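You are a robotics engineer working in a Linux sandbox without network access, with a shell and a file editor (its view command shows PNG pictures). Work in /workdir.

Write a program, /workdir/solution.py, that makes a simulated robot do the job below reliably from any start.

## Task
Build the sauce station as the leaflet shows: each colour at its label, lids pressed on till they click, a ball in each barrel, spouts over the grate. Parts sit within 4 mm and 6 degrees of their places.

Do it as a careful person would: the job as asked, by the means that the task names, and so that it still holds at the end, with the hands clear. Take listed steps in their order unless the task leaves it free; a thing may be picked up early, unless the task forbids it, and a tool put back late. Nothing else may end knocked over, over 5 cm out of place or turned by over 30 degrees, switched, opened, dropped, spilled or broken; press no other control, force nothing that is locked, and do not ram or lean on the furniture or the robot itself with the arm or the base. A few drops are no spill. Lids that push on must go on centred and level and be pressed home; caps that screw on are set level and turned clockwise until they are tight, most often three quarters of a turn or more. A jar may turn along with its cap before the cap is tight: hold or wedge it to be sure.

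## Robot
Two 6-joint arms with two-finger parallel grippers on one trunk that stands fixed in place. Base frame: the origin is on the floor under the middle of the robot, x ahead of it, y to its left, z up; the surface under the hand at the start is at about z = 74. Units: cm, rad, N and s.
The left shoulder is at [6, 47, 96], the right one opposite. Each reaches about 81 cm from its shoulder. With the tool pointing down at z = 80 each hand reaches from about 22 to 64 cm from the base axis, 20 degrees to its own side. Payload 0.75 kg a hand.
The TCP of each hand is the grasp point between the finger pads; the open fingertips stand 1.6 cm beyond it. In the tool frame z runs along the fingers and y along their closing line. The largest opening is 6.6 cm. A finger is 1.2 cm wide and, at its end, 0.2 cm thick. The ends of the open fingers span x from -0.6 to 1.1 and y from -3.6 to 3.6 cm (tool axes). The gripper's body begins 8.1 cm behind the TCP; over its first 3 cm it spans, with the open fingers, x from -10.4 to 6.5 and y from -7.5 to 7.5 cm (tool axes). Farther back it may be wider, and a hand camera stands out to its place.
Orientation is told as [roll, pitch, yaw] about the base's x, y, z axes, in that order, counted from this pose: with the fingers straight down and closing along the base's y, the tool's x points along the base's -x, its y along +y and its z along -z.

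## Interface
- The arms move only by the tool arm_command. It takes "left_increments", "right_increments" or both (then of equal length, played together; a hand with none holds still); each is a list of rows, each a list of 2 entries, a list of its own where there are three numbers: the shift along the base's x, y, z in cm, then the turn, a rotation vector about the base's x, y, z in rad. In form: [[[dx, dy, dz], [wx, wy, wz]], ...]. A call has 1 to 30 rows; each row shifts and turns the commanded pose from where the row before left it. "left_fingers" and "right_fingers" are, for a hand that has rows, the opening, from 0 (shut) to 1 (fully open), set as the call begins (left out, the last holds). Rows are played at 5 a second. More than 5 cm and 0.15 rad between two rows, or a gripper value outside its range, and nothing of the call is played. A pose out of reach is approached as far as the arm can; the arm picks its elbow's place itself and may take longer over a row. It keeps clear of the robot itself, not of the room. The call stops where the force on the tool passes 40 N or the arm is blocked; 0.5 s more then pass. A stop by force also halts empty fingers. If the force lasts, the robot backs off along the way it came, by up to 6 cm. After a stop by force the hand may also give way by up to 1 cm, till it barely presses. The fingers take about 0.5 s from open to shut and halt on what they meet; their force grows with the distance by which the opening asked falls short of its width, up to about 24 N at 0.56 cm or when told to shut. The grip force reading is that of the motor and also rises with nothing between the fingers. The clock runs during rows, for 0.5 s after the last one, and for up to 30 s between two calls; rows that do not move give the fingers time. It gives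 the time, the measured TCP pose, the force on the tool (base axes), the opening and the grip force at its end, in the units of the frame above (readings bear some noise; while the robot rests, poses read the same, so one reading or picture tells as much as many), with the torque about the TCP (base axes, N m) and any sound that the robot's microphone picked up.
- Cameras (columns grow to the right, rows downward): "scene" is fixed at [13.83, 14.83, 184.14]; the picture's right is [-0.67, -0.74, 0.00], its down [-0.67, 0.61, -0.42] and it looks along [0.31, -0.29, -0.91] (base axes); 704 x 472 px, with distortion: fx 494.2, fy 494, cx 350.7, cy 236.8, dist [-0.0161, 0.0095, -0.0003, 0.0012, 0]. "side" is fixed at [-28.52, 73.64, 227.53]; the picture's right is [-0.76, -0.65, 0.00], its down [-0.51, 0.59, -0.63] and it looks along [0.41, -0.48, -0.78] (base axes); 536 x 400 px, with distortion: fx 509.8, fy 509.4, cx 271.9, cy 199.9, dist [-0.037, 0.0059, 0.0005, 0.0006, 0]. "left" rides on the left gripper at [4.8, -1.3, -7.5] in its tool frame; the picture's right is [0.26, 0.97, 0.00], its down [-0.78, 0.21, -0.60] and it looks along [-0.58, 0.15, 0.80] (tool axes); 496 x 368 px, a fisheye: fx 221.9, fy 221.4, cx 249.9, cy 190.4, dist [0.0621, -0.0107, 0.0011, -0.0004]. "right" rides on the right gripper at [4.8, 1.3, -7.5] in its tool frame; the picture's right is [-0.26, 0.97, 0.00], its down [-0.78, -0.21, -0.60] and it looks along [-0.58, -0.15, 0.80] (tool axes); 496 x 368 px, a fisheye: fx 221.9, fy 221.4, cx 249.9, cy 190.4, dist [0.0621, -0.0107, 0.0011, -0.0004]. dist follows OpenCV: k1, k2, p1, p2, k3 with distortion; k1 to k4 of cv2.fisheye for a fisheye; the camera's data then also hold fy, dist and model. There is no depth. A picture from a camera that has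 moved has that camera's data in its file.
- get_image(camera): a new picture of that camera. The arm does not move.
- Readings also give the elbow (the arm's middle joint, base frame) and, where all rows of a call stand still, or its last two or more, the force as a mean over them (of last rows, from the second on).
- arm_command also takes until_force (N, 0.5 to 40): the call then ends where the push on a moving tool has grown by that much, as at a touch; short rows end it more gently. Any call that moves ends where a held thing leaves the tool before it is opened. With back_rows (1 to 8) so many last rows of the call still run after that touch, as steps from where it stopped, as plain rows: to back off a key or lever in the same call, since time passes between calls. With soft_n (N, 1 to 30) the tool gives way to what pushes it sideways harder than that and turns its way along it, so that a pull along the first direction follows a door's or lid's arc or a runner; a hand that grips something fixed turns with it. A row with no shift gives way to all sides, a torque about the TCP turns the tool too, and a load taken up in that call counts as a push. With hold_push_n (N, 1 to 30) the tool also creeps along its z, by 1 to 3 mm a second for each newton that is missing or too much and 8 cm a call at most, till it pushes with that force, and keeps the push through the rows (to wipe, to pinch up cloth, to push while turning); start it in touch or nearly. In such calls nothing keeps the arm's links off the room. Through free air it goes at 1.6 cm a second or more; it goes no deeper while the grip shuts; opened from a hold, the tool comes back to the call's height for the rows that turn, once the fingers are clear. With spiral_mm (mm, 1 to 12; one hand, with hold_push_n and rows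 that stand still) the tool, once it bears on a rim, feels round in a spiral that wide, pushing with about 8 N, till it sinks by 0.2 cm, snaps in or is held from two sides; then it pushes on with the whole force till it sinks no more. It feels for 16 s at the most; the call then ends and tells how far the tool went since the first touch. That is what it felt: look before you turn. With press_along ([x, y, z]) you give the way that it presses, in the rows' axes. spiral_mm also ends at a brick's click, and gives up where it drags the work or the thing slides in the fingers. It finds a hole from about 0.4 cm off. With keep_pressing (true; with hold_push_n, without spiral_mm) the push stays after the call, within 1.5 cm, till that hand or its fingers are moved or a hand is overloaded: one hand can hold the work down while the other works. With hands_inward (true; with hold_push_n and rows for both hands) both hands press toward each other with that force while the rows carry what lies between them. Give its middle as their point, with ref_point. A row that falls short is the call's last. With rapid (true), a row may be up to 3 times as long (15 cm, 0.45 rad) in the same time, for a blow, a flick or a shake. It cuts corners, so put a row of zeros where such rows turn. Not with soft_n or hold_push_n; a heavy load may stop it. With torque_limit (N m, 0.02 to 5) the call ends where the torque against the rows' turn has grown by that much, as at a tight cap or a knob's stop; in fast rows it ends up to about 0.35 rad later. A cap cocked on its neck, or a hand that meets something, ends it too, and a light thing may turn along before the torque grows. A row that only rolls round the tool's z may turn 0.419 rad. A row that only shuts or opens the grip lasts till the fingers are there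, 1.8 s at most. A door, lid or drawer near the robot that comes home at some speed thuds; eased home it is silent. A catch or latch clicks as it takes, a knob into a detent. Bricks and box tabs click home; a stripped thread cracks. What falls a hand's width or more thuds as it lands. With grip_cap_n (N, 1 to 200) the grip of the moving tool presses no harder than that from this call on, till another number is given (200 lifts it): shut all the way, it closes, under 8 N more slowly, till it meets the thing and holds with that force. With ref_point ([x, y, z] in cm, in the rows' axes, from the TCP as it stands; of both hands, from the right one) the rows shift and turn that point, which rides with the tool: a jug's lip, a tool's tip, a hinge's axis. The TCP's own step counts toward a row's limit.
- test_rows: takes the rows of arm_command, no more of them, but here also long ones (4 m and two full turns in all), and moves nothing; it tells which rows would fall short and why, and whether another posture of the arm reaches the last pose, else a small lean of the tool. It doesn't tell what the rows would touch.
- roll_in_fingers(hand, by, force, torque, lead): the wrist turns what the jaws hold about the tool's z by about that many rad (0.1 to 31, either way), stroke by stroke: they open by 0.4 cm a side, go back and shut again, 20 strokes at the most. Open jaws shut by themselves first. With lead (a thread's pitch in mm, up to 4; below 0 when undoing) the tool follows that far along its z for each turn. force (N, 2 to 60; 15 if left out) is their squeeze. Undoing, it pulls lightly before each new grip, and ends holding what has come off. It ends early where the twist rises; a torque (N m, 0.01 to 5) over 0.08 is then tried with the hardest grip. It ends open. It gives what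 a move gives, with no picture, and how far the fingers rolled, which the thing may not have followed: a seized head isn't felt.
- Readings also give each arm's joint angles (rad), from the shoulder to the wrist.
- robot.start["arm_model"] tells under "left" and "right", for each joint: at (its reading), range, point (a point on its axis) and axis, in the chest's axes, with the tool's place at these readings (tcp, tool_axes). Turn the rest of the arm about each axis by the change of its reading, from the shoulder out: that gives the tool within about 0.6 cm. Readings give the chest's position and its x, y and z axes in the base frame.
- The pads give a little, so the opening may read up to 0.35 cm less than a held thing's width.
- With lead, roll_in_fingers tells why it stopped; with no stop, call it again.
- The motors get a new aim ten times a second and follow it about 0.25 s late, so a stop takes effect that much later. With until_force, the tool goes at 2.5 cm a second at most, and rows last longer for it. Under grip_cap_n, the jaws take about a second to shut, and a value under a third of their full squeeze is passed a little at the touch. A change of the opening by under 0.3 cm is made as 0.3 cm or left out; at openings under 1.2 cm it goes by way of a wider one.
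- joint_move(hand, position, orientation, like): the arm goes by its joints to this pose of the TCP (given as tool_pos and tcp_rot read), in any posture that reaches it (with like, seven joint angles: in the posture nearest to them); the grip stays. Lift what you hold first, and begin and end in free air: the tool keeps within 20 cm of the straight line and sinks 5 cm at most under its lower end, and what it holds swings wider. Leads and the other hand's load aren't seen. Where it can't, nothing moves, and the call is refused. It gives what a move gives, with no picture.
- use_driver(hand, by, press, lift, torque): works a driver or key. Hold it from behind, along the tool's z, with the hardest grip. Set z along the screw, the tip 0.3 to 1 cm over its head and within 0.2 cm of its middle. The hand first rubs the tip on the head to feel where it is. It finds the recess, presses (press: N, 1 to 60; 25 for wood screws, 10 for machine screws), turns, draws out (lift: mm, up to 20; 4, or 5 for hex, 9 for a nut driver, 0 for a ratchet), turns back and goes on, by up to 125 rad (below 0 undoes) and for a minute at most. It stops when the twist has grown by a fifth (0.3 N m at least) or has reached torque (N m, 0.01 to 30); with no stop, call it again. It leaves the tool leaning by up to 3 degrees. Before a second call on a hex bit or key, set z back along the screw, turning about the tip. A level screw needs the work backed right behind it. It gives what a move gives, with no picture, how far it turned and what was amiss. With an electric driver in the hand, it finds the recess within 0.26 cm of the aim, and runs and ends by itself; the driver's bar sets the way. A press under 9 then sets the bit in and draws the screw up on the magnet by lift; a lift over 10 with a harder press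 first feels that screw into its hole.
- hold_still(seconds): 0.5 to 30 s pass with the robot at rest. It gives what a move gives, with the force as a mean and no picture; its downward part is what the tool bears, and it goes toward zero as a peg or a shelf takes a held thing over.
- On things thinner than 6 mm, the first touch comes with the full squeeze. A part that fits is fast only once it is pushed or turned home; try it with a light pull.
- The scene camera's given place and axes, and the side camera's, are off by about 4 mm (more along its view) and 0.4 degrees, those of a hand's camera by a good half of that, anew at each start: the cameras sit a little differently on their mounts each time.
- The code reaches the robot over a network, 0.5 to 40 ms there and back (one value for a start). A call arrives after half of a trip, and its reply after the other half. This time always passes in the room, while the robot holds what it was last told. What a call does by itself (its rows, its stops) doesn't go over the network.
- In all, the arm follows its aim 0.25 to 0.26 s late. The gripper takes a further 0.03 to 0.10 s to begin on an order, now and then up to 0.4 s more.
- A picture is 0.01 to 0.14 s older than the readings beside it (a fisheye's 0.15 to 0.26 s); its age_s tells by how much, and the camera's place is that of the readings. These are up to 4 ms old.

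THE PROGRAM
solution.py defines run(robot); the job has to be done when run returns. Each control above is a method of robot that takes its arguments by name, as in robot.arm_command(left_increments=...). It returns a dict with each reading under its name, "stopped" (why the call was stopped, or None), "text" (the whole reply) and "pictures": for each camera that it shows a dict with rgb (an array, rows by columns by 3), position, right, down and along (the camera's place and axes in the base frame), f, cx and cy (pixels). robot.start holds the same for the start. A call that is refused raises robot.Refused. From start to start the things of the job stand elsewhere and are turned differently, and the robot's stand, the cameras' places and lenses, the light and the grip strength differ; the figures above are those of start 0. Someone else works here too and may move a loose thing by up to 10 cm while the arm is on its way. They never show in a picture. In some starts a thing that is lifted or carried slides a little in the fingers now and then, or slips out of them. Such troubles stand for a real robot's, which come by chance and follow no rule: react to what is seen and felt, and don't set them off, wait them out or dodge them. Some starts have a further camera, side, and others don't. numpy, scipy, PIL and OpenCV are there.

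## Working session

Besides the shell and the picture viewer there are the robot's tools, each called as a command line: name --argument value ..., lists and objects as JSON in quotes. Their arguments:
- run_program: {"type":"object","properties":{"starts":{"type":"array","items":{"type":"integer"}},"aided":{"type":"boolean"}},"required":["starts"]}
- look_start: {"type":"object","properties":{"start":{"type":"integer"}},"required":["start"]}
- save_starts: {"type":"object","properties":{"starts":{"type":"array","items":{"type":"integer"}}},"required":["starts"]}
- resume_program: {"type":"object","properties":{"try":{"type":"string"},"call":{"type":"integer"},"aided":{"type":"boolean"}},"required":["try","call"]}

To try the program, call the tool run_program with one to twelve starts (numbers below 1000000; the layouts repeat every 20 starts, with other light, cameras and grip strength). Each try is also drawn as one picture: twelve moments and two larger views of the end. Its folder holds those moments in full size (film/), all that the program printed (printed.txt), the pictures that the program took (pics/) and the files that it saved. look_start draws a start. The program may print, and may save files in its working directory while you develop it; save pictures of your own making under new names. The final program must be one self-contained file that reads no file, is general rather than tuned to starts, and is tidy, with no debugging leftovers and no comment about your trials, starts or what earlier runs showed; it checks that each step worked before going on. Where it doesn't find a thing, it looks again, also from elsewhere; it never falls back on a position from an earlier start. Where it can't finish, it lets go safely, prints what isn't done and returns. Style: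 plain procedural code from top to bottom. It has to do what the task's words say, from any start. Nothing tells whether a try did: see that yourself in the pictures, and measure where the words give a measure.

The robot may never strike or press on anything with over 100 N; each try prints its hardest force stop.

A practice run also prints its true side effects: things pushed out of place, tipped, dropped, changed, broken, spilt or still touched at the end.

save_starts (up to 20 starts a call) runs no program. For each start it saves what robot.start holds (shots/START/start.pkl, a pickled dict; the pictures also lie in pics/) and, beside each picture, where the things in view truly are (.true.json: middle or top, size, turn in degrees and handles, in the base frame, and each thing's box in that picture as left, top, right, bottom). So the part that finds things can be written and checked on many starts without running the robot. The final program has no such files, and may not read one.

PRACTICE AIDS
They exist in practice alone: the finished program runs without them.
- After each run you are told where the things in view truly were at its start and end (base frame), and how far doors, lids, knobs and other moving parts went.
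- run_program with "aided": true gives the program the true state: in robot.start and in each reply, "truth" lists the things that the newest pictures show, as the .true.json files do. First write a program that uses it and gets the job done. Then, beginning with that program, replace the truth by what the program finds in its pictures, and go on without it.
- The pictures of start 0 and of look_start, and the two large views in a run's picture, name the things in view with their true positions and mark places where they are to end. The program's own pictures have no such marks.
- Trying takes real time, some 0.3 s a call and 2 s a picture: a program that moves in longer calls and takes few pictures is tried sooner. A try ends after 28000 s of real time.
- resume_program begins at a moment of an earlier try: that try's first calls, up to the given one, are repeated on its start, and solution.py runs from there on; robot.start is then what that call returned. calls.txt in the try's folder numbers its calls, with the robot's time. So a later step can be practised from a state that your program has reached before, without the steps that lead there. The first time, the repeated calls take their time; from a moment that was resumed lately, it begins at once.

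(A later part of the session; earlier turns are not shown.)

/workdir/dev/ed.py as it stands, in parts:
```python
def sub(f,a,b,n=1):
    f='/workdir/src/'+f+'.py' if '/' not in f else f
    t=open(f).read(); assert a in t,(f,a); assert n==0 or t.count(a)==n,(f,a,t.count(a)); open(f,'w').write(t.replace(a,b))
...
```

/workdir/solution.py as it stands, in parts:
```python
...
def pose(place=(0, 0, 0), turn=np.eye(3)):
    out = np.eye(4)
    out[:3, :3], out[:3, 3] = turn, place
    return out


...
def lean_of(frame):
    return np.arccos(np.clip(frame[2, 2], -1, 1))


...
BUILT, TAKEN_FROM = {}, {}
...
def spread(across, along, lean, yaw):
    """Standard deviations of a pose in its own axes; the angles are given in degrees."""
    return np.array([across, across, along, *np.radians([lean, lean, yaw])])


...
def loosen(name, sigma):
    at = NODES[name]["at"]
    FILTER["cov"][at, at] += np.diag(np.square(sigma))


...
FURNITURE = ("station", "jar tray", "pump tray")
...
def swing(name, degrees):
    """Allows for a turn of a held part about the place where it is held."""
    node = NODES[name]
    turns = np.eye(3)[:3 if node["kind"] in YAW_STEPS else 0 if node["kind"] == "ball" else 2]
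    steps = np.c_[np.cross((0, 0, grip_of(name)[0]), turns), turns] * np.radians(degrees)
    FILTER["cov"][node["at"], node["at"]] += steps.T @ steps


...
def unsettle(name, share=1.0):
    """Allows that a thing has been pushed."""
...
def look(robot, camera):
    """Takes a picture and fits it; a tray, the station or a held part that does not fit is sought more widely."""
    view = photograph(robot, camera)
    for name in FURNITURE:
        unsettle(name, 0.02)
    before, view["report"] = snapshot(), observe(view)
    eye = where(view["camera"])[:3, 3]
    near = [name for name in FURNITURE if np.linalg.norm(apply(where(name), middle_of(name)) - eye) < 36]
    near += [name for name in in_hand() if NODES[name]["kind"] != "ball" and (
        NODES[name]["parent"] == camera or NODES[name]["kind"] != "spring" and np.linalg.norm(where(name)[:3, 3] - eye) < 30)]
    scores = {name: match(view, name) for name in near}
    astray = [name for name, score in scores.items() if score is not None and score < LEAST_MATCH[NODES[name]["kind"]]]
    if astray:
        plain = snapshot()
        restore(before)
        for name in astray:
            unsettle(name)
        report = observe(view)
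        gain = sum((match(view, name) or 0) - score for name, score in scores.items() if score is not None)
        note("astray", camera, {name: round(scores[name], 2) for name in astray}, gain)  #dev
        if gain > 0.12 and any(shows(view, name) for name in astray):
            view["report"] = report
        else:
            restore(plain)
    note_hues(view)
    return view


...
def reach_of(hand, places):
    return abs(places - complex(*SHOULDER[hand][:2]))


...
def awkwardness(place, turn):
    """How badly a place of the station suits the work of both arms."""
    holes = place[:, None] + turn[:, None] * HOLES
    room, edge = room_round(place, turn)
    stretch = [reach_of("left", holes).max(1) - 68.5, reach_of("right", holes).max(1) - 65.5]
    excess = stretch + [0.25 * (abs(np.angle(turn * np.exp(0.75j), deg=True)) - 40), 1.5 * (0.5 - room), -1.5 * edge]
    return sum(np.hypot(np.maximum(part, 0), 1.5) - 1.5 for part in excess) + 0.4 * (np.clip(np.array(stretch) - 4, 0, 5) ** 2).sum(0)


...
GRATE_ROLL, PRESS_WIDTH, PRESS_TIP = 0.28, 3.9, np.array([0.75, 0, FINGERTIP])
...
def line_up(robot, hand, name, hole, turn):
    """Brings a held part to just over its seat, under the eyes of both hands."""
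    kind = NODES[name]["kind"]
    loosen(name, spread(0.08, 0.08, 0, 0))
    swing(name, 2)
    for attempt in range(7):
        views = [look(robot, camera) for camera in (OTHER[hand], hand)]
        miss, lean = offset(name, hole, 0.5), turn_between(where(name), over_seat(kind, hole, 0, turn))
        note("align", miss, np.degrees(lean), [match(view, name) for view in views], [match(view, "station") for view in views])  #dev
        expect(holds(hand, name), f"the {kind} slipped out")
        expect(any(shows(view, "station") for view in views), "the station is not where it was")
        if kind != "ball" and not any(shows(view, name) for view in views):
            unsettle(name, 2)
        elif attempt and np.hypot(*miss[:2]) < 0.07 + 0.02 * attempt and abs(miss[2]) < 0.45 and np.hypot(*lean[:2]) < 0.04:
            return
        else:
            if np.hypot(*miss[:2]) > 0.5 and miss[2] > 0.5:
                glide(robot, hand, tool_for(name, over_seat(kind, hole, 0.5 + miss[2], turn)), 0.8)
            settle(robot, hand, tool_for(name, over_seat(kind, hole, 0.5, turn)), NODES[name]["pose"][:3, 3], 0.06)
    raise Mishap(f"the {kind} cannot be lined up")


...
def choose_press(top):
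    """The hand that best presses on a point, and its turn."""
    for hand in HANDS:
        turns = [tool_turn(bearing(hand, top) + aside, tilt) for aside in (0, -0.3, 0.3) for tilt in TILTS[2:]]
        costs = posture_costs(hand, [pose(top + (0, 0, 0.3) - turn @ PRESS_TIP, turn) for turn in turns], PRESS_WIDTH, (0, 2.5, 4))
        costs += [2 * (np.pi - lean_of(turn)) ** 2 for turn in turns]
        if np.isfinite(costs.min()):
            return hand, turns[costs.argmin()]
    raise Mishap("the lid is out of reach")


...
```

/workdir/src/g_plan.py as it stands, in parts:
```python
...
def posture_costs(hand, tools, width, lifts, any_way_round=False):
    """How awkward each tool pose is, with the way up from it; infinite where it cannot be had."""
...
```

```bash
cd /workdir && cat src/d_vision.py
```

```text
# ---------------------------------------------------------------- seeing

def project(view, points):
    """Pixels of points that are given in the camera's frame."""
    x, y, z, k = points[..., 0], points[..., 1], points[..., 2], view["dist"]
    if view["model"] == "fisheye":
        r = np.sqrt(x * x + y * y) + 1e-9
        angle = np.arctan2(r, z)
        square = angle * angle
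        scale = angle * (1 + square * (k[0] + square * (k[1] + square * (k[2] + square * k[3])))) / r
        u, v = x * scale, y * scale
    else:
        x, y = x / z, y / z
        square = x * x + y * y
        scale = 1 + square * (k[0] + square * (k[1] + square * k[4]))
        u = x * scale + 2 * k[2] * x * y + k[3] * (square + 2 * x * x)
        v = y * scale + 2 * k[3] * x * y + k[2] * (square + 2 * y * y)
    return np.stack([view["f"] * u + view["cx"], view["fy"] * v + view["cy"]], -1)


def sample(image, pixels, mode=cv2.INTER_LINEAR):
    return cv2.remap(image, np.asarray(pixels, np.float32), None, mode)


def with_edges(view, image):
    """The view with this smoothed picture, its noise and a map of its edges' directions."""
    grid = np.dstack(np.meshgrid(np.arange(image.shape[1]), np.arange(image.shape[0]))).astype(np.float32)
    gx, gy = cv2.Sobel(image, -1, 1, 0, scale=0.125), cv2.Sobel(image, -1, 0, 1, scale=0.125)
    doubled = np.dstack([(gx * gx - gy * gy).sum(2), (2 * gx * gy).sum(2)])
    strength = np.sqrt(np.hypot(doubled[..., 0], doubled[..., 1])) + 1e-6
    angle = np.arctan2(doubled[..., 1], doubled[..., 0]) / 2
    across = np.dstack([np.cos(angle), np.sin(angle)])
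    crest = (strength >= sample(strength, grid + across)) & (strength > sample(strength, grid - across))
    view = dict(view, image=image, maps={}, noise=max(0.7, float(np.percentile(strength[view["usable"] > 0], 40))))
    view["edges"] = doubled * (crest * view["kept"] * trust(view, strength) / strength ** 2)[..., None].astype(np.float32)
    return view


def prepare(picture, camera):
    rgb = picture["rgb"].astype(np.float32) + 8
    usable = np.zeros(rgb.shape[:2], np.uint8)
    usable[4:-4, 4:-4] = 1
    if picture["model"] == "fisheye":
        rows, columns = np.indices(usable.shape)
        usable[np.hypot(columns - picture["cx"], rows - picture["cy"]) > 1.1 * picture["f"]] = 0
    view = dict(picture, camera=camera + " camera", dist=[float(k) for k in picture["dist"]], usable=usable, kept=usable)
    return with_edges(view, cv2.GaussianBlur(16 * np.sqrt(rgb), (0, 0), 0.7))


def layer(view, name):
    """The picture in which to look for a thing: a loose ball stands out best by its hue alone."""
    if NODES[name]["kind"] != "ball" or NODES[name]["parent"] in HANDS:
        return view
    if "hues" not in view:
        logs = np.log(cv2.GaussianBlur(view["rgb"].astype(np.float32) + 8, (0, 0), 1.0))
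        view["hues"] = with_edges(view, 400 * (logs - logs.mean(2, keepdims=True)))
    return view["hues"]


def trust(view, strength):
    excess = np.maximum(strength - 2 * view["noise"], 0)
    return excess / (excess + 3)


def outline(kind, eye):
    """Points and tangents of a shape's edges as seen from a point, all in the shape's frame."""
    edges = SHAPES[kind]["edges"]
    points, tangents, radius = edges[:, :3], edges[:, 3:6], edges[:, 6:]
    if kind == "ball":
        middle = points.mean(0)
        facing = Rotation.align_vectors([eye - middle], [(0, 0, 1)])[0].as_matrix()
        return middle + (points - middle) @ facing.T, tangents @ facing.T
    axis, sight = unit(tangents), eye - points
    sight = sight - axis * (sight * axis).sum(1, keepdims=True)
    lead = np.minimum(radius / (np.linalg.norm(sight, axis=1, keepdims=True) + 1e-9), 0.99)
    return points + radius * (lead * unit(sight) + np.sqrt(1 - lead ** 2) * np.cross(axis, unit(sight))), tangents


def behind(kind, points, eye, margin):
    """Which points a shape's solids hide from the eye, all in the shape's frame."""
    ray = eye - points
    ray[abs(ray) < 1e-9] = 1e-9
    hidden = np.zeros(len(points), bool)
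    for low, high in SHAPES[kind]["boxes"]:
        a, b = (low - margin - points) / ray, (high + margin - points) / ray
        hidden |= np.minimum(np.maximum(a, b).min(1), 1) > np.maximum(np.minimum(a, b).max(1), 0)
    for x, y, r, low, high in SHAPES[kind]["cylinders"]:
        a, b = (low - margin - points[:, 2]) / ray[:, 2], (high + margin - points[:, 2]) / ray[:, 2]
        off = points[:, :2] - (x, y)
        square, cross = (ray[:, :2] ** 2).sum(1), (off * ray[:, :2]).sum(1)
        root = np.sqrt(np.maximum(cross ** 2 - square * ((off ** 2).sum(1) - (r + margin) ** 2), 0))
        hidden |= (np.minimum(np.minimum(np.maximum(a, b), (root - cross) / square), 1)
                   > np.maximum(np.maximum(np.minimum(a, b), -(root + cross) / square), 0))
    for x, y, r, z in SHAPES[kind]["mouths"]:
        exits = points[:, :2] + ray[:, :2] * ((z - points[:, 2]) / ray[:, 2])[:, None]
        hidden &= (np.hypot(*(points[:, :2] - (x, y)).T) > r) | (np.hypot(*(exits - (x, y)).T) > r) | (eye[2] < z)
    return hidden


def robot_balls(hand, joints=None, width=None):
    """One arm and its gripper as balls in the base frame."""
    joints = (ARMS[hand]["joints"] if joints is None else joints) + NODES[hand + " joints"]["pose"]
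    balls = hand_balls(hand, ARMS[hand]["width"] if width is None else width)
    tool = forward(hand, joints)[0] @ NODES[hand]["pose"]
    return np.r_[np.c_[apply(tool, balls[:, :3]), balls[:, 3]], arm_balls(hand, joints)]


def things():
    return [name for name, node in NODES.items() if node["kind"] and name not in HANDS and not node["lost"]]


def unblocked(eye, points, owners, balls):
    """Which points of the base frame neither these balls nor the other things hide from an eye."""
    reach = np.linalg.norm(points - eye, axis=1, keepdims=True)
    along = (points - eye) / reach @ (balls[:, :3] - eye).T
    hit = (((balls[:, :3] - eye) ** 2).sum(1) - along ** 2 < (balls[:, 3] + 0.12) ** 2) & (along < reach) & (along > 0)
    seen = ~hit.any(1) | np.isin(owners, HANDS)
    for name in things():
        test = np.nonzero(seen & (owners != name))[0]
        into = inverse(where(name))
        seen[test] = ~behind(NODES[name]["kind"], apply(into, points[test]), apply(into, eye), -0.02)
    return seen


def in_sight(view, points, owners):
    """Which points of the base frame show in the picture."""
    camera = where(view["camera"])
    local = apply(inverse(camera), points)
    seen = local[:, 2] > 0.3 * np.linalg.norm(local, axis=1)
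    if seen.any():
        seen[seen] = sample(view["usable"], project(view, local[seen])[None], cv2.INTER_NEAREST)[0] > 0
    balls = np.vstack([robot_balls(hand) for hand in HANDS])
    balls = balls[apply(inverse(camera), balls[:, :3])[:, 2] > balls[:, 3]]
    seen[seen] = unblocked(camera[:3, 3], points[seen], owners[seen], balls)
    return seen


def own_outline(name, eye):
    """A thing's edges that it does not hide itself, from an eye in its frame: points, tangents, groups."""
    kind = NODES[name]["kind"]
    points, tangents = outline(kind, eye)
    keep = np.ones(len(points), bool) if kind in ("ball", "spring") else ~behind(kind, points, eye, -0.03)
    return points[keep], tangents[keep], SHAPES[kind]["group"][keep]


def visible_edges(view, names):
    """For each thing that shows, its visible edges in its own frame."""
    eye, frames = where(view["camera"])[:3, 3], {name: where(name) for name in names}
    found = {name: own_outline(name, apply(inverse(frames[name]), eye)) for name in names}
    owners = np.repeat(names, [len(found[name][0]) for name in names])
    seen = in_sight(view, np.vstack([apply(frames[name], found[name][0]) for name in names]), owners)
    return {name: [part[seen[owners == name]] for part in found[name]] for name in names if seen[owners == name].sum() >= 6}


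def rate(view, points, tangents, frames, blur):
    """For many poses in the camera's frame: how much of these edges the picture shows, from -1 to 1."""
    if blur not in view["maps"]:
        view["maps"][blur] = np.clip(cv2.GaussianBlur(view["edges"], (0, 0), blur) * blur * 2.5, -1, 1)
    points, tangents, scores = points.astype(np.float32), tangents.astype(np.float32), []
    for part in np.array_split(frames.astype(np.float32), 1 + len(frames) * len(points) // 40000):
        turns = part[:, :3, :3].transpose(0, 2, 1)
        places = points @ turns + part[:, None, :3, 3]
        pixels = project(view, places)
        stride = project(view, places + tangents @ turns) - pixels
        du, dv, edges = stride[..., 0], stride[..., 1], sample(view["maps"][blur], pixels)
        length = np.sqrt(du * du + dv * dv) + 1e-6
        weight = np.minimum(length, 4)
        agreement = (edges[..., 0] * (dv * dv - du * du) - edges[..., 1] * 2 * du * dv) / length ** 2
        scores.append((weight * np.maximum(agreement, -0.2)).sum(1) / weight.sum(1))
    return np.concatenate(scores)


def best_step(view, points, tangents, frame, cov, blurs):
    """The step of a pose, drawn with this covariance, that best lays the edges on the picture's."""
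    keep = RANDOM.permutation(len(points))[:260]
    values, vectors = np.linalg.eigh(cov)
    root = vectors * np.sqrt(np.maximum(values, 0))
    draws = RANDOM.normal(size=(900, 6)) * 1.2
    draws[0] = 0
    for blur in blurs:
        scores = rate(view, points[keep], tangents[keep], frame @ nudges(draws @ root.T), blur) - 0.003 * (draws ** 2).sum(1)
        best = draws[np.argsort(-scores)[:30]]
        picks = RANDOM.integers(30, size=(2, 420))
        scatter = 0.6 * RANDOM.normal(size=(420, 30)) @ (best - best.mean(0)) / np.sqrt(30)
        draws = np.r_[best, best[np.minimum(*picks)] + scatter]
    return root @ best[:4].mean(0)


def relative(view, name):
    """A thing's pose in the camera's frame, and the matrix from the filter's errors to steps of that pose."""
    (camera, camera_twist), (frame, twist) = locate(view["camera"]), locate(name)
    twist, back = twist - camera_twist, frame[:3, :3].T
    return inverse(camera) @ frame, np.r_[back @ (twist[:3] + np.cross(twist[3:].T, frame[:3, 3]).T), back @ twist[3:]]


def edge_rows(view, frame, points, tangents):
    """Pixels, normals and weights of edge points, and how a step of the pose moves them across the edge."""
    places = apply(frame, points)
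    pixels = project(view, places)
    slopes = np.stack([(project(view, places + 1e-3 * axis) - pixels) * 1e3 for axis in frame[:3, :3].T], -1)
    stride = np.einsum("nij,nj->ni", slopes, tangents)
    normals = unit(stride[:, ::-1] * (1, -1))
    across = np.einsum("ni,nij->nj", normals, slopes)
    return pixels, normals, np.minimum(np.linalg.norm(stride, axis=1) / 4, 1), np.c_[across, np.cross(points, across)]


def edge_offsets(view, pixels, normals, sigma):
    """How far along its normal the likeliest edge lies from each pixel, and the trust in that edge."""
    offsets = np.arange(-2.5 * sigma - 1.5, 2.5 * sigma + 1.6, 0.5)
    spots = pixels[:, None] + offsets[:, None] * normals[:, None]
    left, middle, right = (sample(view["image"], spots + side * (normals[:, None, ::-1] * (1, -1))) for side in (-1.3, 0, 1.3))
    profile = (left + middle + right) / 3
    slope = np.linalg.norm(profile[:, 2:] - profile[:, :-2], axis=2)
    askew = np.linalg.norm(left - right, axis=2)[:, 2:-2] / 2.6
    before, peak, after = slope[:, :-2], slope[:, 1:-1], slope[:, 2:]
    worth = (peak >= before) * (peak > after) * trust(view, 1.3 * peak) * (askew < 0.6 * peak + 0.5)
    pick = (np.arange(len(pixels)), (worth * np.exp(-0.5 * (offsets[2:-2] / (1.5 * sigma)) ** 2)).argmax(1))
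    fine = 0.25 * (before - after)[pick] / np.minimum((before - 2 * peak + after)[pick], -1e-6)
    return offsets[2:-2][pick[1]] + np.clip(fine, -0.25, 0.25), worth[pick]


def evidence(view, frame, edges, sigma):
    """What a thing's edges tell of its pose: information matrix and vector, share found, amount in view."""
    points, tangents, groups = edges
    pixels, normals, weights, rows = edge_rows(view, frame, points, tangents)
    offsets, worth = edge_offsets(view, pixels, normals, sigma)
    found = (weights * (worth > 0.1) * (abs(offsets) < 1.1)).sum() / weights.sum()
    sure = weights * worth / (1 + (offsets / (1.5 * sigma)) ** 2) ** 2 / (0.5 ** 2 + sigma ** 2)
    both = np.c_[rows, offsets]
    gram = both.T @ (sure[:, None] * both)
    for group in np.unique(groups):
        member = groups == group
        common, bias = sure[member] @ both[member], 0.2 ** 2 + (0.02 * np.linalg.norm(rows[member, :3], axis=1).mean()) ** 2
        gram -= np.outer(common, common) / (sure[member].sum() + 1 / bias)
    return gram[:6, :6], gram[:6, 6], found, weights.sum()


def pixel_doubt(view, frame, edges, cov):
    rows = edge_rows(view, frame, *edges[:2])[3]
    return np.sqrt(((rows @ cov) * rows).sum(1).mean())


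def blurs_for(doubt):
    return (6, 4, 4, 2.5, 2.5, 1.5, 1.5) if doubt > 8 else (2.5, 2.5, 1.5, 1.5) if doubt > 3.5 else (1.5, 1.5, 1)


def observe(view, names=None):
    """Fits the things' edges and updates the filter; gives for each the share and amount of its edges found."""
    names, own = list(names or things()), NODES[view["camera"]]["parent"]
    if own and ARMS[own]["width"] > FULL_WIDTH - 0.06 and not carried(own):
        names.append(own)
    cov, total = FILTER["cov"], np.zeros(len(FILTER["cov"]))
    seen = visible_edges(view, names)
    standing = [name for name in seen if not any(rides_on(name, hand) for hand in HANDS)]

    # Coarse search: first for the camera against all that stands, then for each thing that is still in doubt.
    rough = cov
    leader = sorted(standing, key=lambda name: -len(seen[name][0]))[:1]
    stacks = [(name, [rider for rider in seen if rides_on(rider, name)]) for name in seen]
    for name, together in [(name, standing) for name in leader] + stacks:
        frame, link = relative(view, name)
        local_cov = link @ rough @ link.T
        doubt = pixel_doubt(view, frame, seen[name], local_cov)
        if doubt > 1.5:
            moves = [inverse(frame) @ relative(view, member)[0] for member in together]
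            points = np.vstack([apply(move, seen[member][0]) for move, member in zip(moves, together)])
            tangents = np.vstack([seen[member][1] @ move[:3, :3].T for move, member in zip(moves, together)])
            step = best_step(layer(view, name), points, tangents, frame, local_cov, blurs_for(doubt))
            rows = edge_rows(view, frame, points, tangents)[3]
            firm = rows.T @ rows / len(rows) * 8
            gain = rough @ link.T @ np.linalg.solve(np.eye(6) + firm @ local_cov, firm)
            if together is not standing and rate(layer(view, name), points, tangents, frame @ nudges(step[None]), 1.5)[0] < 0.2:
                continue
            rough, total = rough - gain @ link @ rough, total + gain @ step
            correct(gain @ step)
            if doubt > 4:
                seen.update(visible_edges(view, names))

    # Fine fit of all together; a thing whose edges are mostly missing has no say.
    report = {}
    for sigma in (2.0, 1.3, 0.9, 0.7, 0.7):
        if sigma == 0.9:
            seen = visible_edges(view, names)
        info, drive = np.zeros_like(cov), np.zeros(len(cov))
        for name, edges in seen.items():
            frame, link = relative(view, name)
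            matrix, vector, found, amount = evidence(layer(view, name), frame, edges, sigma)
            report[name] = (found, amount)
            if sigma > 1 or found > 0.35:
                info, drive = info + link.T @ matrix @ link, drive + link.T @ vector
        after = np.linalg.solve(np.eye(len(cov)) + cov @ info, cov)
        step = after @ (drive + info @ total) - total
        correct(step)
        total = total + step
    FILTER["cov"] = (after + after.T) / 2
    return report


def carried(hand):
    return [name for name in things() if rides_on(name, hand)]


def in_hand():
    return carried("left") + carried("right")
```

```bash
cd /workdir && cat > tmp/e90.py <<'EOF'
import sys; sys.path.insert(0,'dev')
from ed import *
sub('i_job','''    loosen(name, spread(0.08, 0.08, 0, 0))
    swing(name, 2)
''','''    loosen(name, spread(0.08, 0.08, 0, 0))
    swing(name, 2)
    if ("jar", hole) in BUILT:
        loosen(BUILT["jar", hole], spread(0.05, 0, 0.12, 0))
''')
sub('i_job','''    for name in FURNITURE:
        unsettle(name, 0.3)
''','''    for name in FURNITURE:
        unsettle(name, 0.3)
    for (kind, _), name in BUILT.items():
        if kind == "jar":
            loosen(name, spread(0.07, 0, 0.2, 0))
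''')
sub('i_job','''        costs = posture_costs(hand, [pose(top + (0, 0, 0.3) - turn @ PRESS_TIP, turn) for turn in turns], PRESS_WIDTH, (0, 2.5, 4))
        costs += [2 * (np.pi - lean_of(turn)) ** 2 for turn in turns]
''','''        tools = [pose(top + (0, 0, 0.3) - turn @ PRESS_TIP, turn) for turn in turns]
        costs = posture_costs(hand, tools, PRESS_WIDTH, (0, 2.5, 4)) + [2 * (np.pi - lean_of(turn)) ** 2 for turn in turns]
''')
sub('h_slide','''    stretch = [reach_of("left", holes).max(1) - 68.5, reach_of("right", holes).max(1) - 65.5]
    excess = stretch + [0.25 * (abs(np.angle(turn * np.exp(0.75j), deg=True)) - 40), 1.5 * (0.5 - room), -1.5 * edge]
    return sum(np.hypot(np.maximum(part, 0), 1.5) - 1.5 for part in excess) + 0.4 * (np.clip(np.array(stretch) - 4, 0, 5) ** 2).sum(0)
''','''    stretch = np.array([reach_of("left", holes).max(1) - 68.5, reach_of("right", holes).max(1) - 65.5])
    excess = [*stretch, 0.25 * (abs(np.angle(turn * np.exp(0.75j), deg=True)) - 40), 1.5 * (0.5 - room), -1.5 * edge]
    return (np.hypot(np.maximum(excess, 0), 1.5) - 1.5).sum(0) + 0.4 * (np.clip(stretch - 4, 0, 5) ** 2).sum(0)
''')
EOF
./py tmp/e90.py && python build.py && python build.py final && awk 'length($0)>128 {print FILENAME": "FNR": "length($0)}' solution.py; grep -n "note(\|_Proxy\|print(" solution.py; wc -l solution.py; cat src/e_motion.py src/g_plan.py
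```

```text
2230:        print("The sauce station is built.")
2232:        print(f"Stopped because {trouble}. Steps not done: {', '.join(to_do)}.")
2233 solution.py


# ---------------------------------------------------------------- moving

# A joint rests off its aim by: a bias, a share of its load, and friction that grows with the load.
LAG_GUESS = 1e-3 * np.array([[0, 0, 2.3, 0], [3, 2.8, 7, 1.7], [1, 1.3, 3, 1.2],
                             [0, 0, 2.3, 0], [0, 2, 2.5, 0], [0, 0, 2.3, 0]])
LAG_DOUBT = 1e-3 * np.array([[2, 0, 2, 0], [5, 1, 4, 0.6], [4, 1, 3, 0.8],
                             [3, 8, 2, 3], [3, 5, 2, 2], [3, 8, 2, 3]])
STIFFNESS = np.array([150.0, 270.0, 300.0, 85.0, 140.0, 13.0])


class Mishap(Exception):
    """A step did not go as planned."""


def expect(condition, trouble):
    if not condition:
        raise Mishap(trouble)


def joint_torques(hand, joints, point, force):
    """What a force at a point of the hand does to each joint, in N m."""
    _, points, axes = forward(hand, joints)
    return np.cross(axes, point - points) @ force / 100


def lag_terms(hand, joints, way):
    tool, points, axes = forward(hand, joints)
    load = np.zeros(6)
    for joint_count, weight, middle in ((2, 8, (points[1] + 2 * points[2]) / 3), (3, 7, (points[2] + points[3]) / 2),
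                                        (6, 8, apply(tool, (-1, 0, -12)))):
        load[:joint_count] -= weight / 100 * np.cross(axes, middle - points)[:joint_count, 2]
    return np.c_[np.ones(6), load, -way, -way * abs(load)]


def expected_lag(hand, joints, way):
    return (lag_terms(hand, joints, way) * ARMS[hand]["lag"]).sum(1)


def learn_lag(hand, way, distance):
    arm = ARMS[hand]
    arm["lag cov"][:, 0, 0] += (3e-4 + 1e-4 * min(distance, 20)) ** 2
    terms = lag_terms(hand, arm["joints"], way)
    for j in np.nonzero(way)[0]:
        link = arm["lag cov"][j] @ terms[j]
        gain = link / (terms[j] @ link + 4e-3 ** 2)
        surprise = arm["joints"][j] - arm["aim"][j] - terms[j] @ arm["lag"][j]
        arm["lag"][j] += gain * np.clip(surprise, -0.015, 0.015)
        arm["lag cov"][j] -= np.outer(gain, link)


def joints_for(hand, tool):
    """The readings at which the tool truly has this pose; None where the arm cannot work."""
    joints = backward(hand, tool @ inverse(NODES[hand]["pose"]))
    if joints is None:
        return None
    joints = joints - NODES[hand + " joints"]["pose"]
    return joints if (joints > JOINT_LOW).all() and (joints < JOINT_HIGH).all() else None


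def posture(hand, tool):
    joints = joints_for(hand, tool)
    expect(joints is not None, "a pose is out of reach")
    return joints


def straight_path(hand, start, goal, step):
    """Joint angles along a straight line of the tool."""
    shift, turn = goal[:3, 3] - start[:3, 3], turn_between(start, goal)
    count = int(np.ceil(max(np.linalg.norm(shift), 30 * np.linalg.norm(turn), 1e-6) / step))
    return [posture(hand, pose(start[:3, 3] + part * shift, Rotation.from_rotvec(part * turn).as_matrix() @ start[:3, :3]))
            for part in np.arange(1, count + 1) / count]


def swing_path(start, goal, step=3.0):
    """Joint angles on a straight line of the joints, eased at both ends."""
    count = 1 + int(np.linalg.norm((goal - start) * [60, 50, 40, 25, 25, 25]) * 1.3 / step)
    parts = np.arange(1, count + 1) / count
    return [start + (goal - start) * (part - 0.8 * np.sin(2 * np.pi * part) / (2 * np.pi)) for part in parts]


def sync(robot, hand):
    """Gives the arm a known aim where it stands, from which later rows are counted."""
    arm = ARMS[hand]
    arm["aim"] = arm["joints"] - expected_lag(hand, arm["joints"], np.zeros(6))
    tool = forward(hand, arm["aim"])[0]
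    try:
        take_readings(robot.joint_move(hand=hand, position=tool[:3, 3].tolist(),
                                       orientation=Rotation.from_matrix(tool[:3, :3] @ TOOL_DOWN).as_euler("xyz").tolist(),
                                       like=np.insert(arm["aim"] * JOINT_SIGNS[hand], 2, 0).tolist()))
    except robot.Refused:
        note("sync refused")  #dev
        arm["aim"] = arm["joints"]
    renew_slack(hand, 20)


def play(robot, hand, aims, width=None, rest=2):
    """Sends the joints' aims as rows of the tool."""
    arm, rows = ARMS[hand], []
    last = forward(hand, arm["aim"])[0]
    for aim in aims:
        tool = forward(hand, aim)[0]
        shift, turn = tool[:3, 3] - last[:3, 3], turn_between(last, tool)
        count = 1 + int(max(np.linalg.norm(shift) / 4.9, np.linalg.norm(turn) / 0.145))
        rows += [[(shift / count).tolist(), (turn / count).tolist()]] * count
        last, arm["aim"] = tool, aim
    rows += [[[0, 0, 0], [0, 0, 0]]] * rest
    fingers = {} if width is None else {hand + "_fingers": float(np.clip(width / FULL_WIDTH, 0, 1))}
    for first in range(0, len(rows), 30):
        reply = robot.arm_command(**{hand + "_increments": rows[first:first + 30]}, **fingers)
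        take_readings(reply)
        if reply["stopped"]:
            for each in HANDS:
                sync(robot, each)
            raise Mishap(reply["stopped"])


def follow(robot, hand, path, width=None, free=True):
    """Leads the joints along a path, each aim set off by the lag that is expected there."""
    arm = ARMS[hand]
    before, last, way, aims = arm["joints"], arm["joints"], np.zeros(6), []
    lag = arm["joints"] - arm["aim"]
    for joints in path:
        moving = abs(joints - last) > 4e-4
        way, last = np.where(moving, np.sign(joints - last), way), np.where(moving, joints, last)
        aims.append(joints - np.where(way != 0, expected_lag(hand, joints, way), lag))
    play(robot, hand, aims, width)
    distance = 40 * np.linalg.norm(arm["joints"] - before)
    renew_slack(hand, distance)
    if free:
        steps = np.diff([before] + list(path), axis=0)
        last_run = (steps * np.cumprod((steps * way > -1e-5)[::-1], axis=0)[::-1]).sum(0) + arm["joints"] - path[-1]
        learn_lag(hand, way * (last_run * way > 1e-3), distance)


def glide(robot, hand, goal, step=1.5, width=None, free=True):
    follow(robot, hand, straight_path(hand, where(hand), goal, step), width, free)


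def settle(robot, hand, goal, point, across, upright=0.3):
    """Brings a point that rides with the tool to where the goal puts it; the joints with little friction do the last of it."""
    for _ in range(5):
        spot, joints = apply(where(hand), point), ARMS[hand]["joints"]
        miss = apply(goal, point) - spot
        if np.hypot(*miss[:2]) > 0.45 or abs(miss[2]) > upright or np.linalg.norm(turn_between(where(hand), goal)) > 0.03:
            glide(robot, hand, goal, 0.6)
        elif np.hypot(*miss[:2]) > across:
            _, points, axes = forward(hand, joints)
            moves = np.cross(axes, spot - points)[:, :2] * np.array([[1], [0], [0], [1], [1], [0]])
            follow(robot, hand, [joints + moves @ np.linalg.solve(moves.T @ moves + 4 * np.eye(2), miss[:2])])
        else:
            return


# ---------------------------------------------------------------- planning

# Where a part is held: the height on the part, the depth along the fingers, and the part's width there.
GRIPS = {"grate": (1.3, 1.05, 2 * GRATE_Y), "jar": (8.4, 0.3, 2 * JAR_R), "lid": (1.2, 0.9, 2 * LID_R),
         "barrel": (11.4, 0.9, 2 * NECK_R), "ball": (BALL_R, 1.3, 2 * BALL_R),
         "spring": (3.6, 0.6, 2 * (COIL_R + WIRE_R)), "plunger": (8.5, 0.7, 2 * HEAD_R)}
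ROD_GRIP, FINGER_MIDDLE = (5.8, 0.9, 2 * ROD_R), 0.3
TILTS, AROUND = np.radians(np.arange(0, 56, 5)), np.radians(np.arange(0, 360, 10))
SIDE_TILTS = np.radians(np.r_[-110:-39:10, 40:111:10])
# The leaflet behind the pump tray and the wall beside it, in that tray's frame.
SHAPES["surroundings"] = shape([line((0, 0, 0), (0, 0, 1), 1)], [((-20, 24, 0), (25, 55, 12)), ((-20, 28, 0), (25, 55, 32)),
                                                                ((29, -15, 0), (60, 55, 99))])


def true_pose(hand, joints):
    return forward(hand, joints + NODES[hand + " joints"]["pose"])[0] @ NODES[hand]["pose"]


def loaded_balls(hand, postures, width=None, loaded=True):
    """For each posture the arm, the gripper and what it carries, as balls."""
    balls = np.array([robot_balls(hand, joints, width) for joints in postures])
    for name in carried(hand) if loaded else ():
        edges = SHAPES[NODES[name]["kind"]]["edges"][::4]
        load = [np.c_[apply(true_pose(hand, joints) @ NODES[name]["pose"], edges[:, :3]), edges[:, 6]] for joints in postures]
        balls = np.concatenate([balls, load], 1)
    return balls


def clearances(hand, postures, width=None, partner=None, loaded=True):
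    """For each obstacle, how near each posture comes to it; partner holds the other arm's postures."""
    balls = loaded_balls(hand, postures, width, loaded)
    middles, sizes, held = balls[..., :3], balls[..., 3], in_hand()
    gaps = {"table": (middles[..., 2] - sizes).min(1) - where("table")[2, 3] - TRAY_FLOOR}
    solids = [(name, NODES[name]["kind"], name) for name in things() if name not in held]
    for name, kind, frame in solids + [("surroundings", "surroundings", "pump tray")]:
        gaps[name] = (distance_to(kind, apply(inverse(where(frame)), middles)) - sizes).min(1)
    others = loaded_balls(OTHER[hand], partner or [ARMS[OTHER[hand]]["joints"]]).reshape(-1, 4)
    gaps[OTHER[hand]] = np.array([(cdist(row[:, :3], others[:, :3]) - row[:, 3:] - others[:, 3]).min() for row in balls]) - 2
    return gaps


def least(gaps):
    return np.min(list(gaps.values()), 0)


def strain(joints):
    """A cost that grows as the arm nears the ends of its range."""
    room = np.minimum(joints - JOINT_LOW, JOINT_HIGH - joints)
    return 2 * (np.maximum(1 - room / (0.3, 0.2, 0.35, 0.5, 0.35, 0.5), 0) ** 2).sum() + 0.25 * joints[3] ** 2


def raised(hand, joints, height):
    """The posture with the tool higher, and drawn in where the arm would not reach."""
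    tool = true_pose(hand, joints)
    inward = unit((SHOULDER[hand] - tool[:3, 3]) * (1, 1, 0))
    for back in np.linspace(0, 5, 26) ** 2:
        higher = joints_for(hand, shifted(tool, back * inward + (0, 0, height)))
        if higher is not None:
            return higher
    return joints


def rise(robot, hand, height, width=None):
    parts = np.linspace(0, height, int(height) + 2)[1:]
    follow(robot, hand, [raised(hand, ARMS[hand]["joints"], part) for part in parts], width, free=False)


def route(hand, goal, width):
    """A path of the joints to a posture: up, across and down, as low as leaves room all the way."""
    start, best = ARMS[hand]["joints"], (-np.inf, None)
    ends = least(clearances(hand, [start, goal], width))
    for up, down in sorted(product((0, 4, 8, 13, 20), repeat=2), key=sum):
        first, last = raised(hand, start, up) if up else start, raised(hand, goal, down) if down else goal
        path = (swing_path(start, first, 2.2) if up else []) + swing_path(first, last)
        path += swing_path(last, goal, 2.2) if down else []
        places = np.array([forward(hand, joints)[0][:3, 3] for joints in path])
        aside = [np.linalg.norm((places - forward(hand, end)[0][:3, 3])[:, :2], axis=1) for end in (start, goal)]
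        wanted = np.minimum(np.minimum(ends[0] + 0.3 * aside[0], ends[1] + 0.3 * aside[1]), 3) - 0.25
        spare = (least(clearances(hand, path, width)) - wanted).min()
        if spare > best[0]:
            best = (spare, path)
        if spare > 0:
            break
    if best[0] < 0: note("tight route", hand, best[0], ends, {k: round(float(v.min()), 1) for k, v in clearances(hand, best[1], width).items() if v.min() < 1})  #dev
    return best[1]


def travel(robot, hand, goal, width=None):
    widest = None if width is None else max(width, ARMS[hand]["width"])
    follow(robot, hand, route(hand, goal, widest), width)


def home(hand):
    return joints_for(hand, pose(SHOULDER[hand] + (24, 3 * np.sign(SHOULDER[hand][1]), 10), tool_turn(0, 0.1)))


def has_fallen(name):
    """Whether a part lies on its side, or did so when it was taken."""
    return lies(TAKEN_FROM[name] if NODES[name]["parent"] in HANDS else where(name))


def by_rod(name):
    """Whether this is a plunger that has to be held by its rod: when it lies, the spout bars the way to its head."""
    return NODES[name]["kind"] == "plunger" and has_fallen(name)


def grip_of(name):
    return ROD_GRIP if by_rod(name) else GRIPS[NODES[name]["kind"]]


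def grip_on(name, tilt, azimuth, along=0.0):
    """The tool's pose in a part's frame."""
    height, depth, _ = grip_of(name)
    turn = tool_turn(azimuth, tilt)
    return pose((along, 0, height) - turn @ (FINGER_MIDDLE, 0, depth), turn)


def opening(name, room):
    return min(grip_of(name)[2] + 2 * room, FULL_WIDTH)


def posture_costs(hand, tools, width, lifts, any_way_round=False):
    """How awkward each tool pose is, with the way up from it; infinite where it cannot be had."""
    costs, postures, owners = np.full(len(tools), np.inf), [], []
    for index, tool in enumerate(tools):
        aside = wrap(np.arctan2(-tool[0, 1], tool[1, 1]) - bearing(hand, tool[:3, 3]))
        if abs(aside) >= 1.9 and not any_way_round:
            continue
        column = [joints_for(hand, shifted(tool, (0, 0, lift))) for lift in lifts]
        if all(joints is not None for joints in column):
            costs[index] = max(map(strain, column)) + 0.6 * min(abs(aside), 1.9) ** 2
            postures, owners = postures + column[:2], owners + [index] * 2
    if postures:
        gaps = clearances(hand, postures, width, [home(OTHER[hand])], loaded=False)
        crowding = sum(3 * np.maximum(1.4 - gap, 0) ** 2 * (0.3 if name == "table" else 1) for name, gap in gaps.items())
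        np.add.at(costs, owners, np.where(least(gaps) < 0.02, np.inf, crowding) * np.tile((1, 0.3), len(owners) // 2))
    return costs


def plan_grip(hand, name, goal, headroom):
    """The grip, in the part's frame, that suits both the part's place and its goal; with its cost."""
    kind, here, fallen = NODES[name]["kind"], where(name), has_fallen(name)
    tilts = SIDE_TILTS[abs(SIDE_TILTS) > 1.1 * by_rod(name)] if fallen else TILTS
    if kind == "grate":
        ways, around = np.array(list(product(TILTS - 0.35, (-2.5, -1.2, 0, 1.2, 2.5)))), (0, np.pi)
    else:
        ways, around = np.c_[tilts, 0 * tilts], AROUND
    grips = [grip_on(name, tilt, azimuth, along * np.cos(azimuth)) for tilt, along in ways for azimuth in around]
    picks, places = (posture_costs(hand, frame @ grips, opening(name, room), (0, 2.5, lift), fallen).reshape(len(ways), -1)
                     for frame, room, lift in ((here, 0.8, 5), (goal, 0.4, headroom)))
    if kind == "plunger" and not fallen:
        costs = picks + places + np.where(abs(np.sin(AROUND)) < 0.6, np.inf, 2 * np.cos(AROUND) ** 2)
    else:
        costs = picks if kind == "ball" else picks + places.min(1, keepdims=True)
    costs += ((abs(ways) - (0.4 * (kind not in ("grate", "ball")), 0)) ** 2 @ (12 if kind == "ball" else 2, 0.15))[:, None]
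    return grips[costs.argmin()], costs.min()


def eye_pose(hand, target, azimuth, down, distance):
    """The tool pose from which the hand's camera looks at a point from below the fingertips."""
    turn, ray = tool_turn(azimuth, 1.08 - down), spin(2, azimuth) @ (np.cos(down), 0, -np.sin(down))
    return pose(target - distance * ray - turn @ NODES[hand + " camera"]["pose"][:3, 3], turn)


def viewpoint(hand, points, down, distance, azimuth=None, partner=None):
    """The posture that best shows these points, from about so steeply, so far and in this direction."""
    target, options = points.mean(0), []
    azimuth = bearing(hand, target) if azimuth is None else azimuth
    for aside, steeper, farther in product(np.radians(np.arange(-60, 61, 15)), (-0.17, 0, 0.17, 0.35), (0, 4, 8, 14, 22)):
        way = bearing(hand, target) + aside
        tool = eye_pose(hand, target, way, down + steeper, distance + farther)
        joints = joints_for(hand, tool)
        if joints is not None:
            options.append((strain(joints) + 1.5 * wrap(way - azimuth) ** 2 + 8 * steeper ** 2 + 0.15 * farther, joints, tool))
    if not options:
        return None
    options.sort(key=lambda option: option[0])
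    partner = (partner or []) + [ARMS[OTHER[hand]]["joints"]]
    gaps = least(clearances(hand, [joints for _, joints, _ in options], FULL_WIDTH, partner))
    screen, best = robot_balls(OTHER[hand], partner[0]), (np.inf, None)
    for (cost, joints, tool), gap in zip(options, gaps):
        cost += 0.5 * max(3 - gap, 0) ** 2
        if gap > 1.2 and cost < best[0]:
            eye = apply(tool, NODES[hand + " camera"]["pose"][:3, 3])
            cost += 6 * (~unblocked(eye, points, np.full(len(points), ""), screen)).mean()
            best = min(best, (cost, joints), key=lambda pair: pair[0])
    return best[1]


def show(robot, hand, points, down, distance, azimuth=None, partner=None):
    """Takes a picture of these points from a good place; None if there is none."""
    joints = viewpoint(hand, points, down, distance, azimuth, partner)
    if joints is None:
        note("no viewpoint", hand)  #dev
        return None
    travel(robot, hand, joints, FULL_WIDTH)
    return look(robot, hand)


def overhead(hand, point):
    """The posture that has the hand's camera straight over a point and a free sight of it; None if there is none."""
    mount, options = NODES[hand + " camera"]["pose"], []
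    balls = hand_balls(hand, FULL_WIDTH)
    ahead = balls[balls[:, 2] > mount[2, 3] + 1]
    for tilt, roll, height in product(1.2 * TILTS, np.radians(np.arange(-150, 151, 15)), (11, 14)):
        turn = tool_turn(bearing(hand, point), tilt) @ spin(2, roll)
        joints = joints_for(hand, pose(point + (0, 0, height) - turn @ mount[:3, 3], turn))
        askew = np.pi - lean_of(turn @ mount[:3, :3])
        free_sight = (np.hypot(*turn[:2] @ (ahead[:, :3] - mount[:3, 3]).T) > ahead[:, 3] + 0.7).all()
        if joints is not None and askew < 0.68 and free_sight:
            options.append((strain(joints) + 3 * askew ** 2 + 0.2 * roll ** 2 + 0.2 * height, joints))
    gaps = least(clearances(hand, [joints for _, joints in options], FULL_WIDTH)) if options else []
    return min((option for option, gap in zip(options, gaps) if gap > 1.2), key=lambda option: option[0], default=(0, None))[1]


def overview(robot):
    """A picture of the scene camera with both hands out of the way."""
    for hand in HANDS:
        travel(robot, hand, home(hand))
    return photograph(robot, "scene")
```

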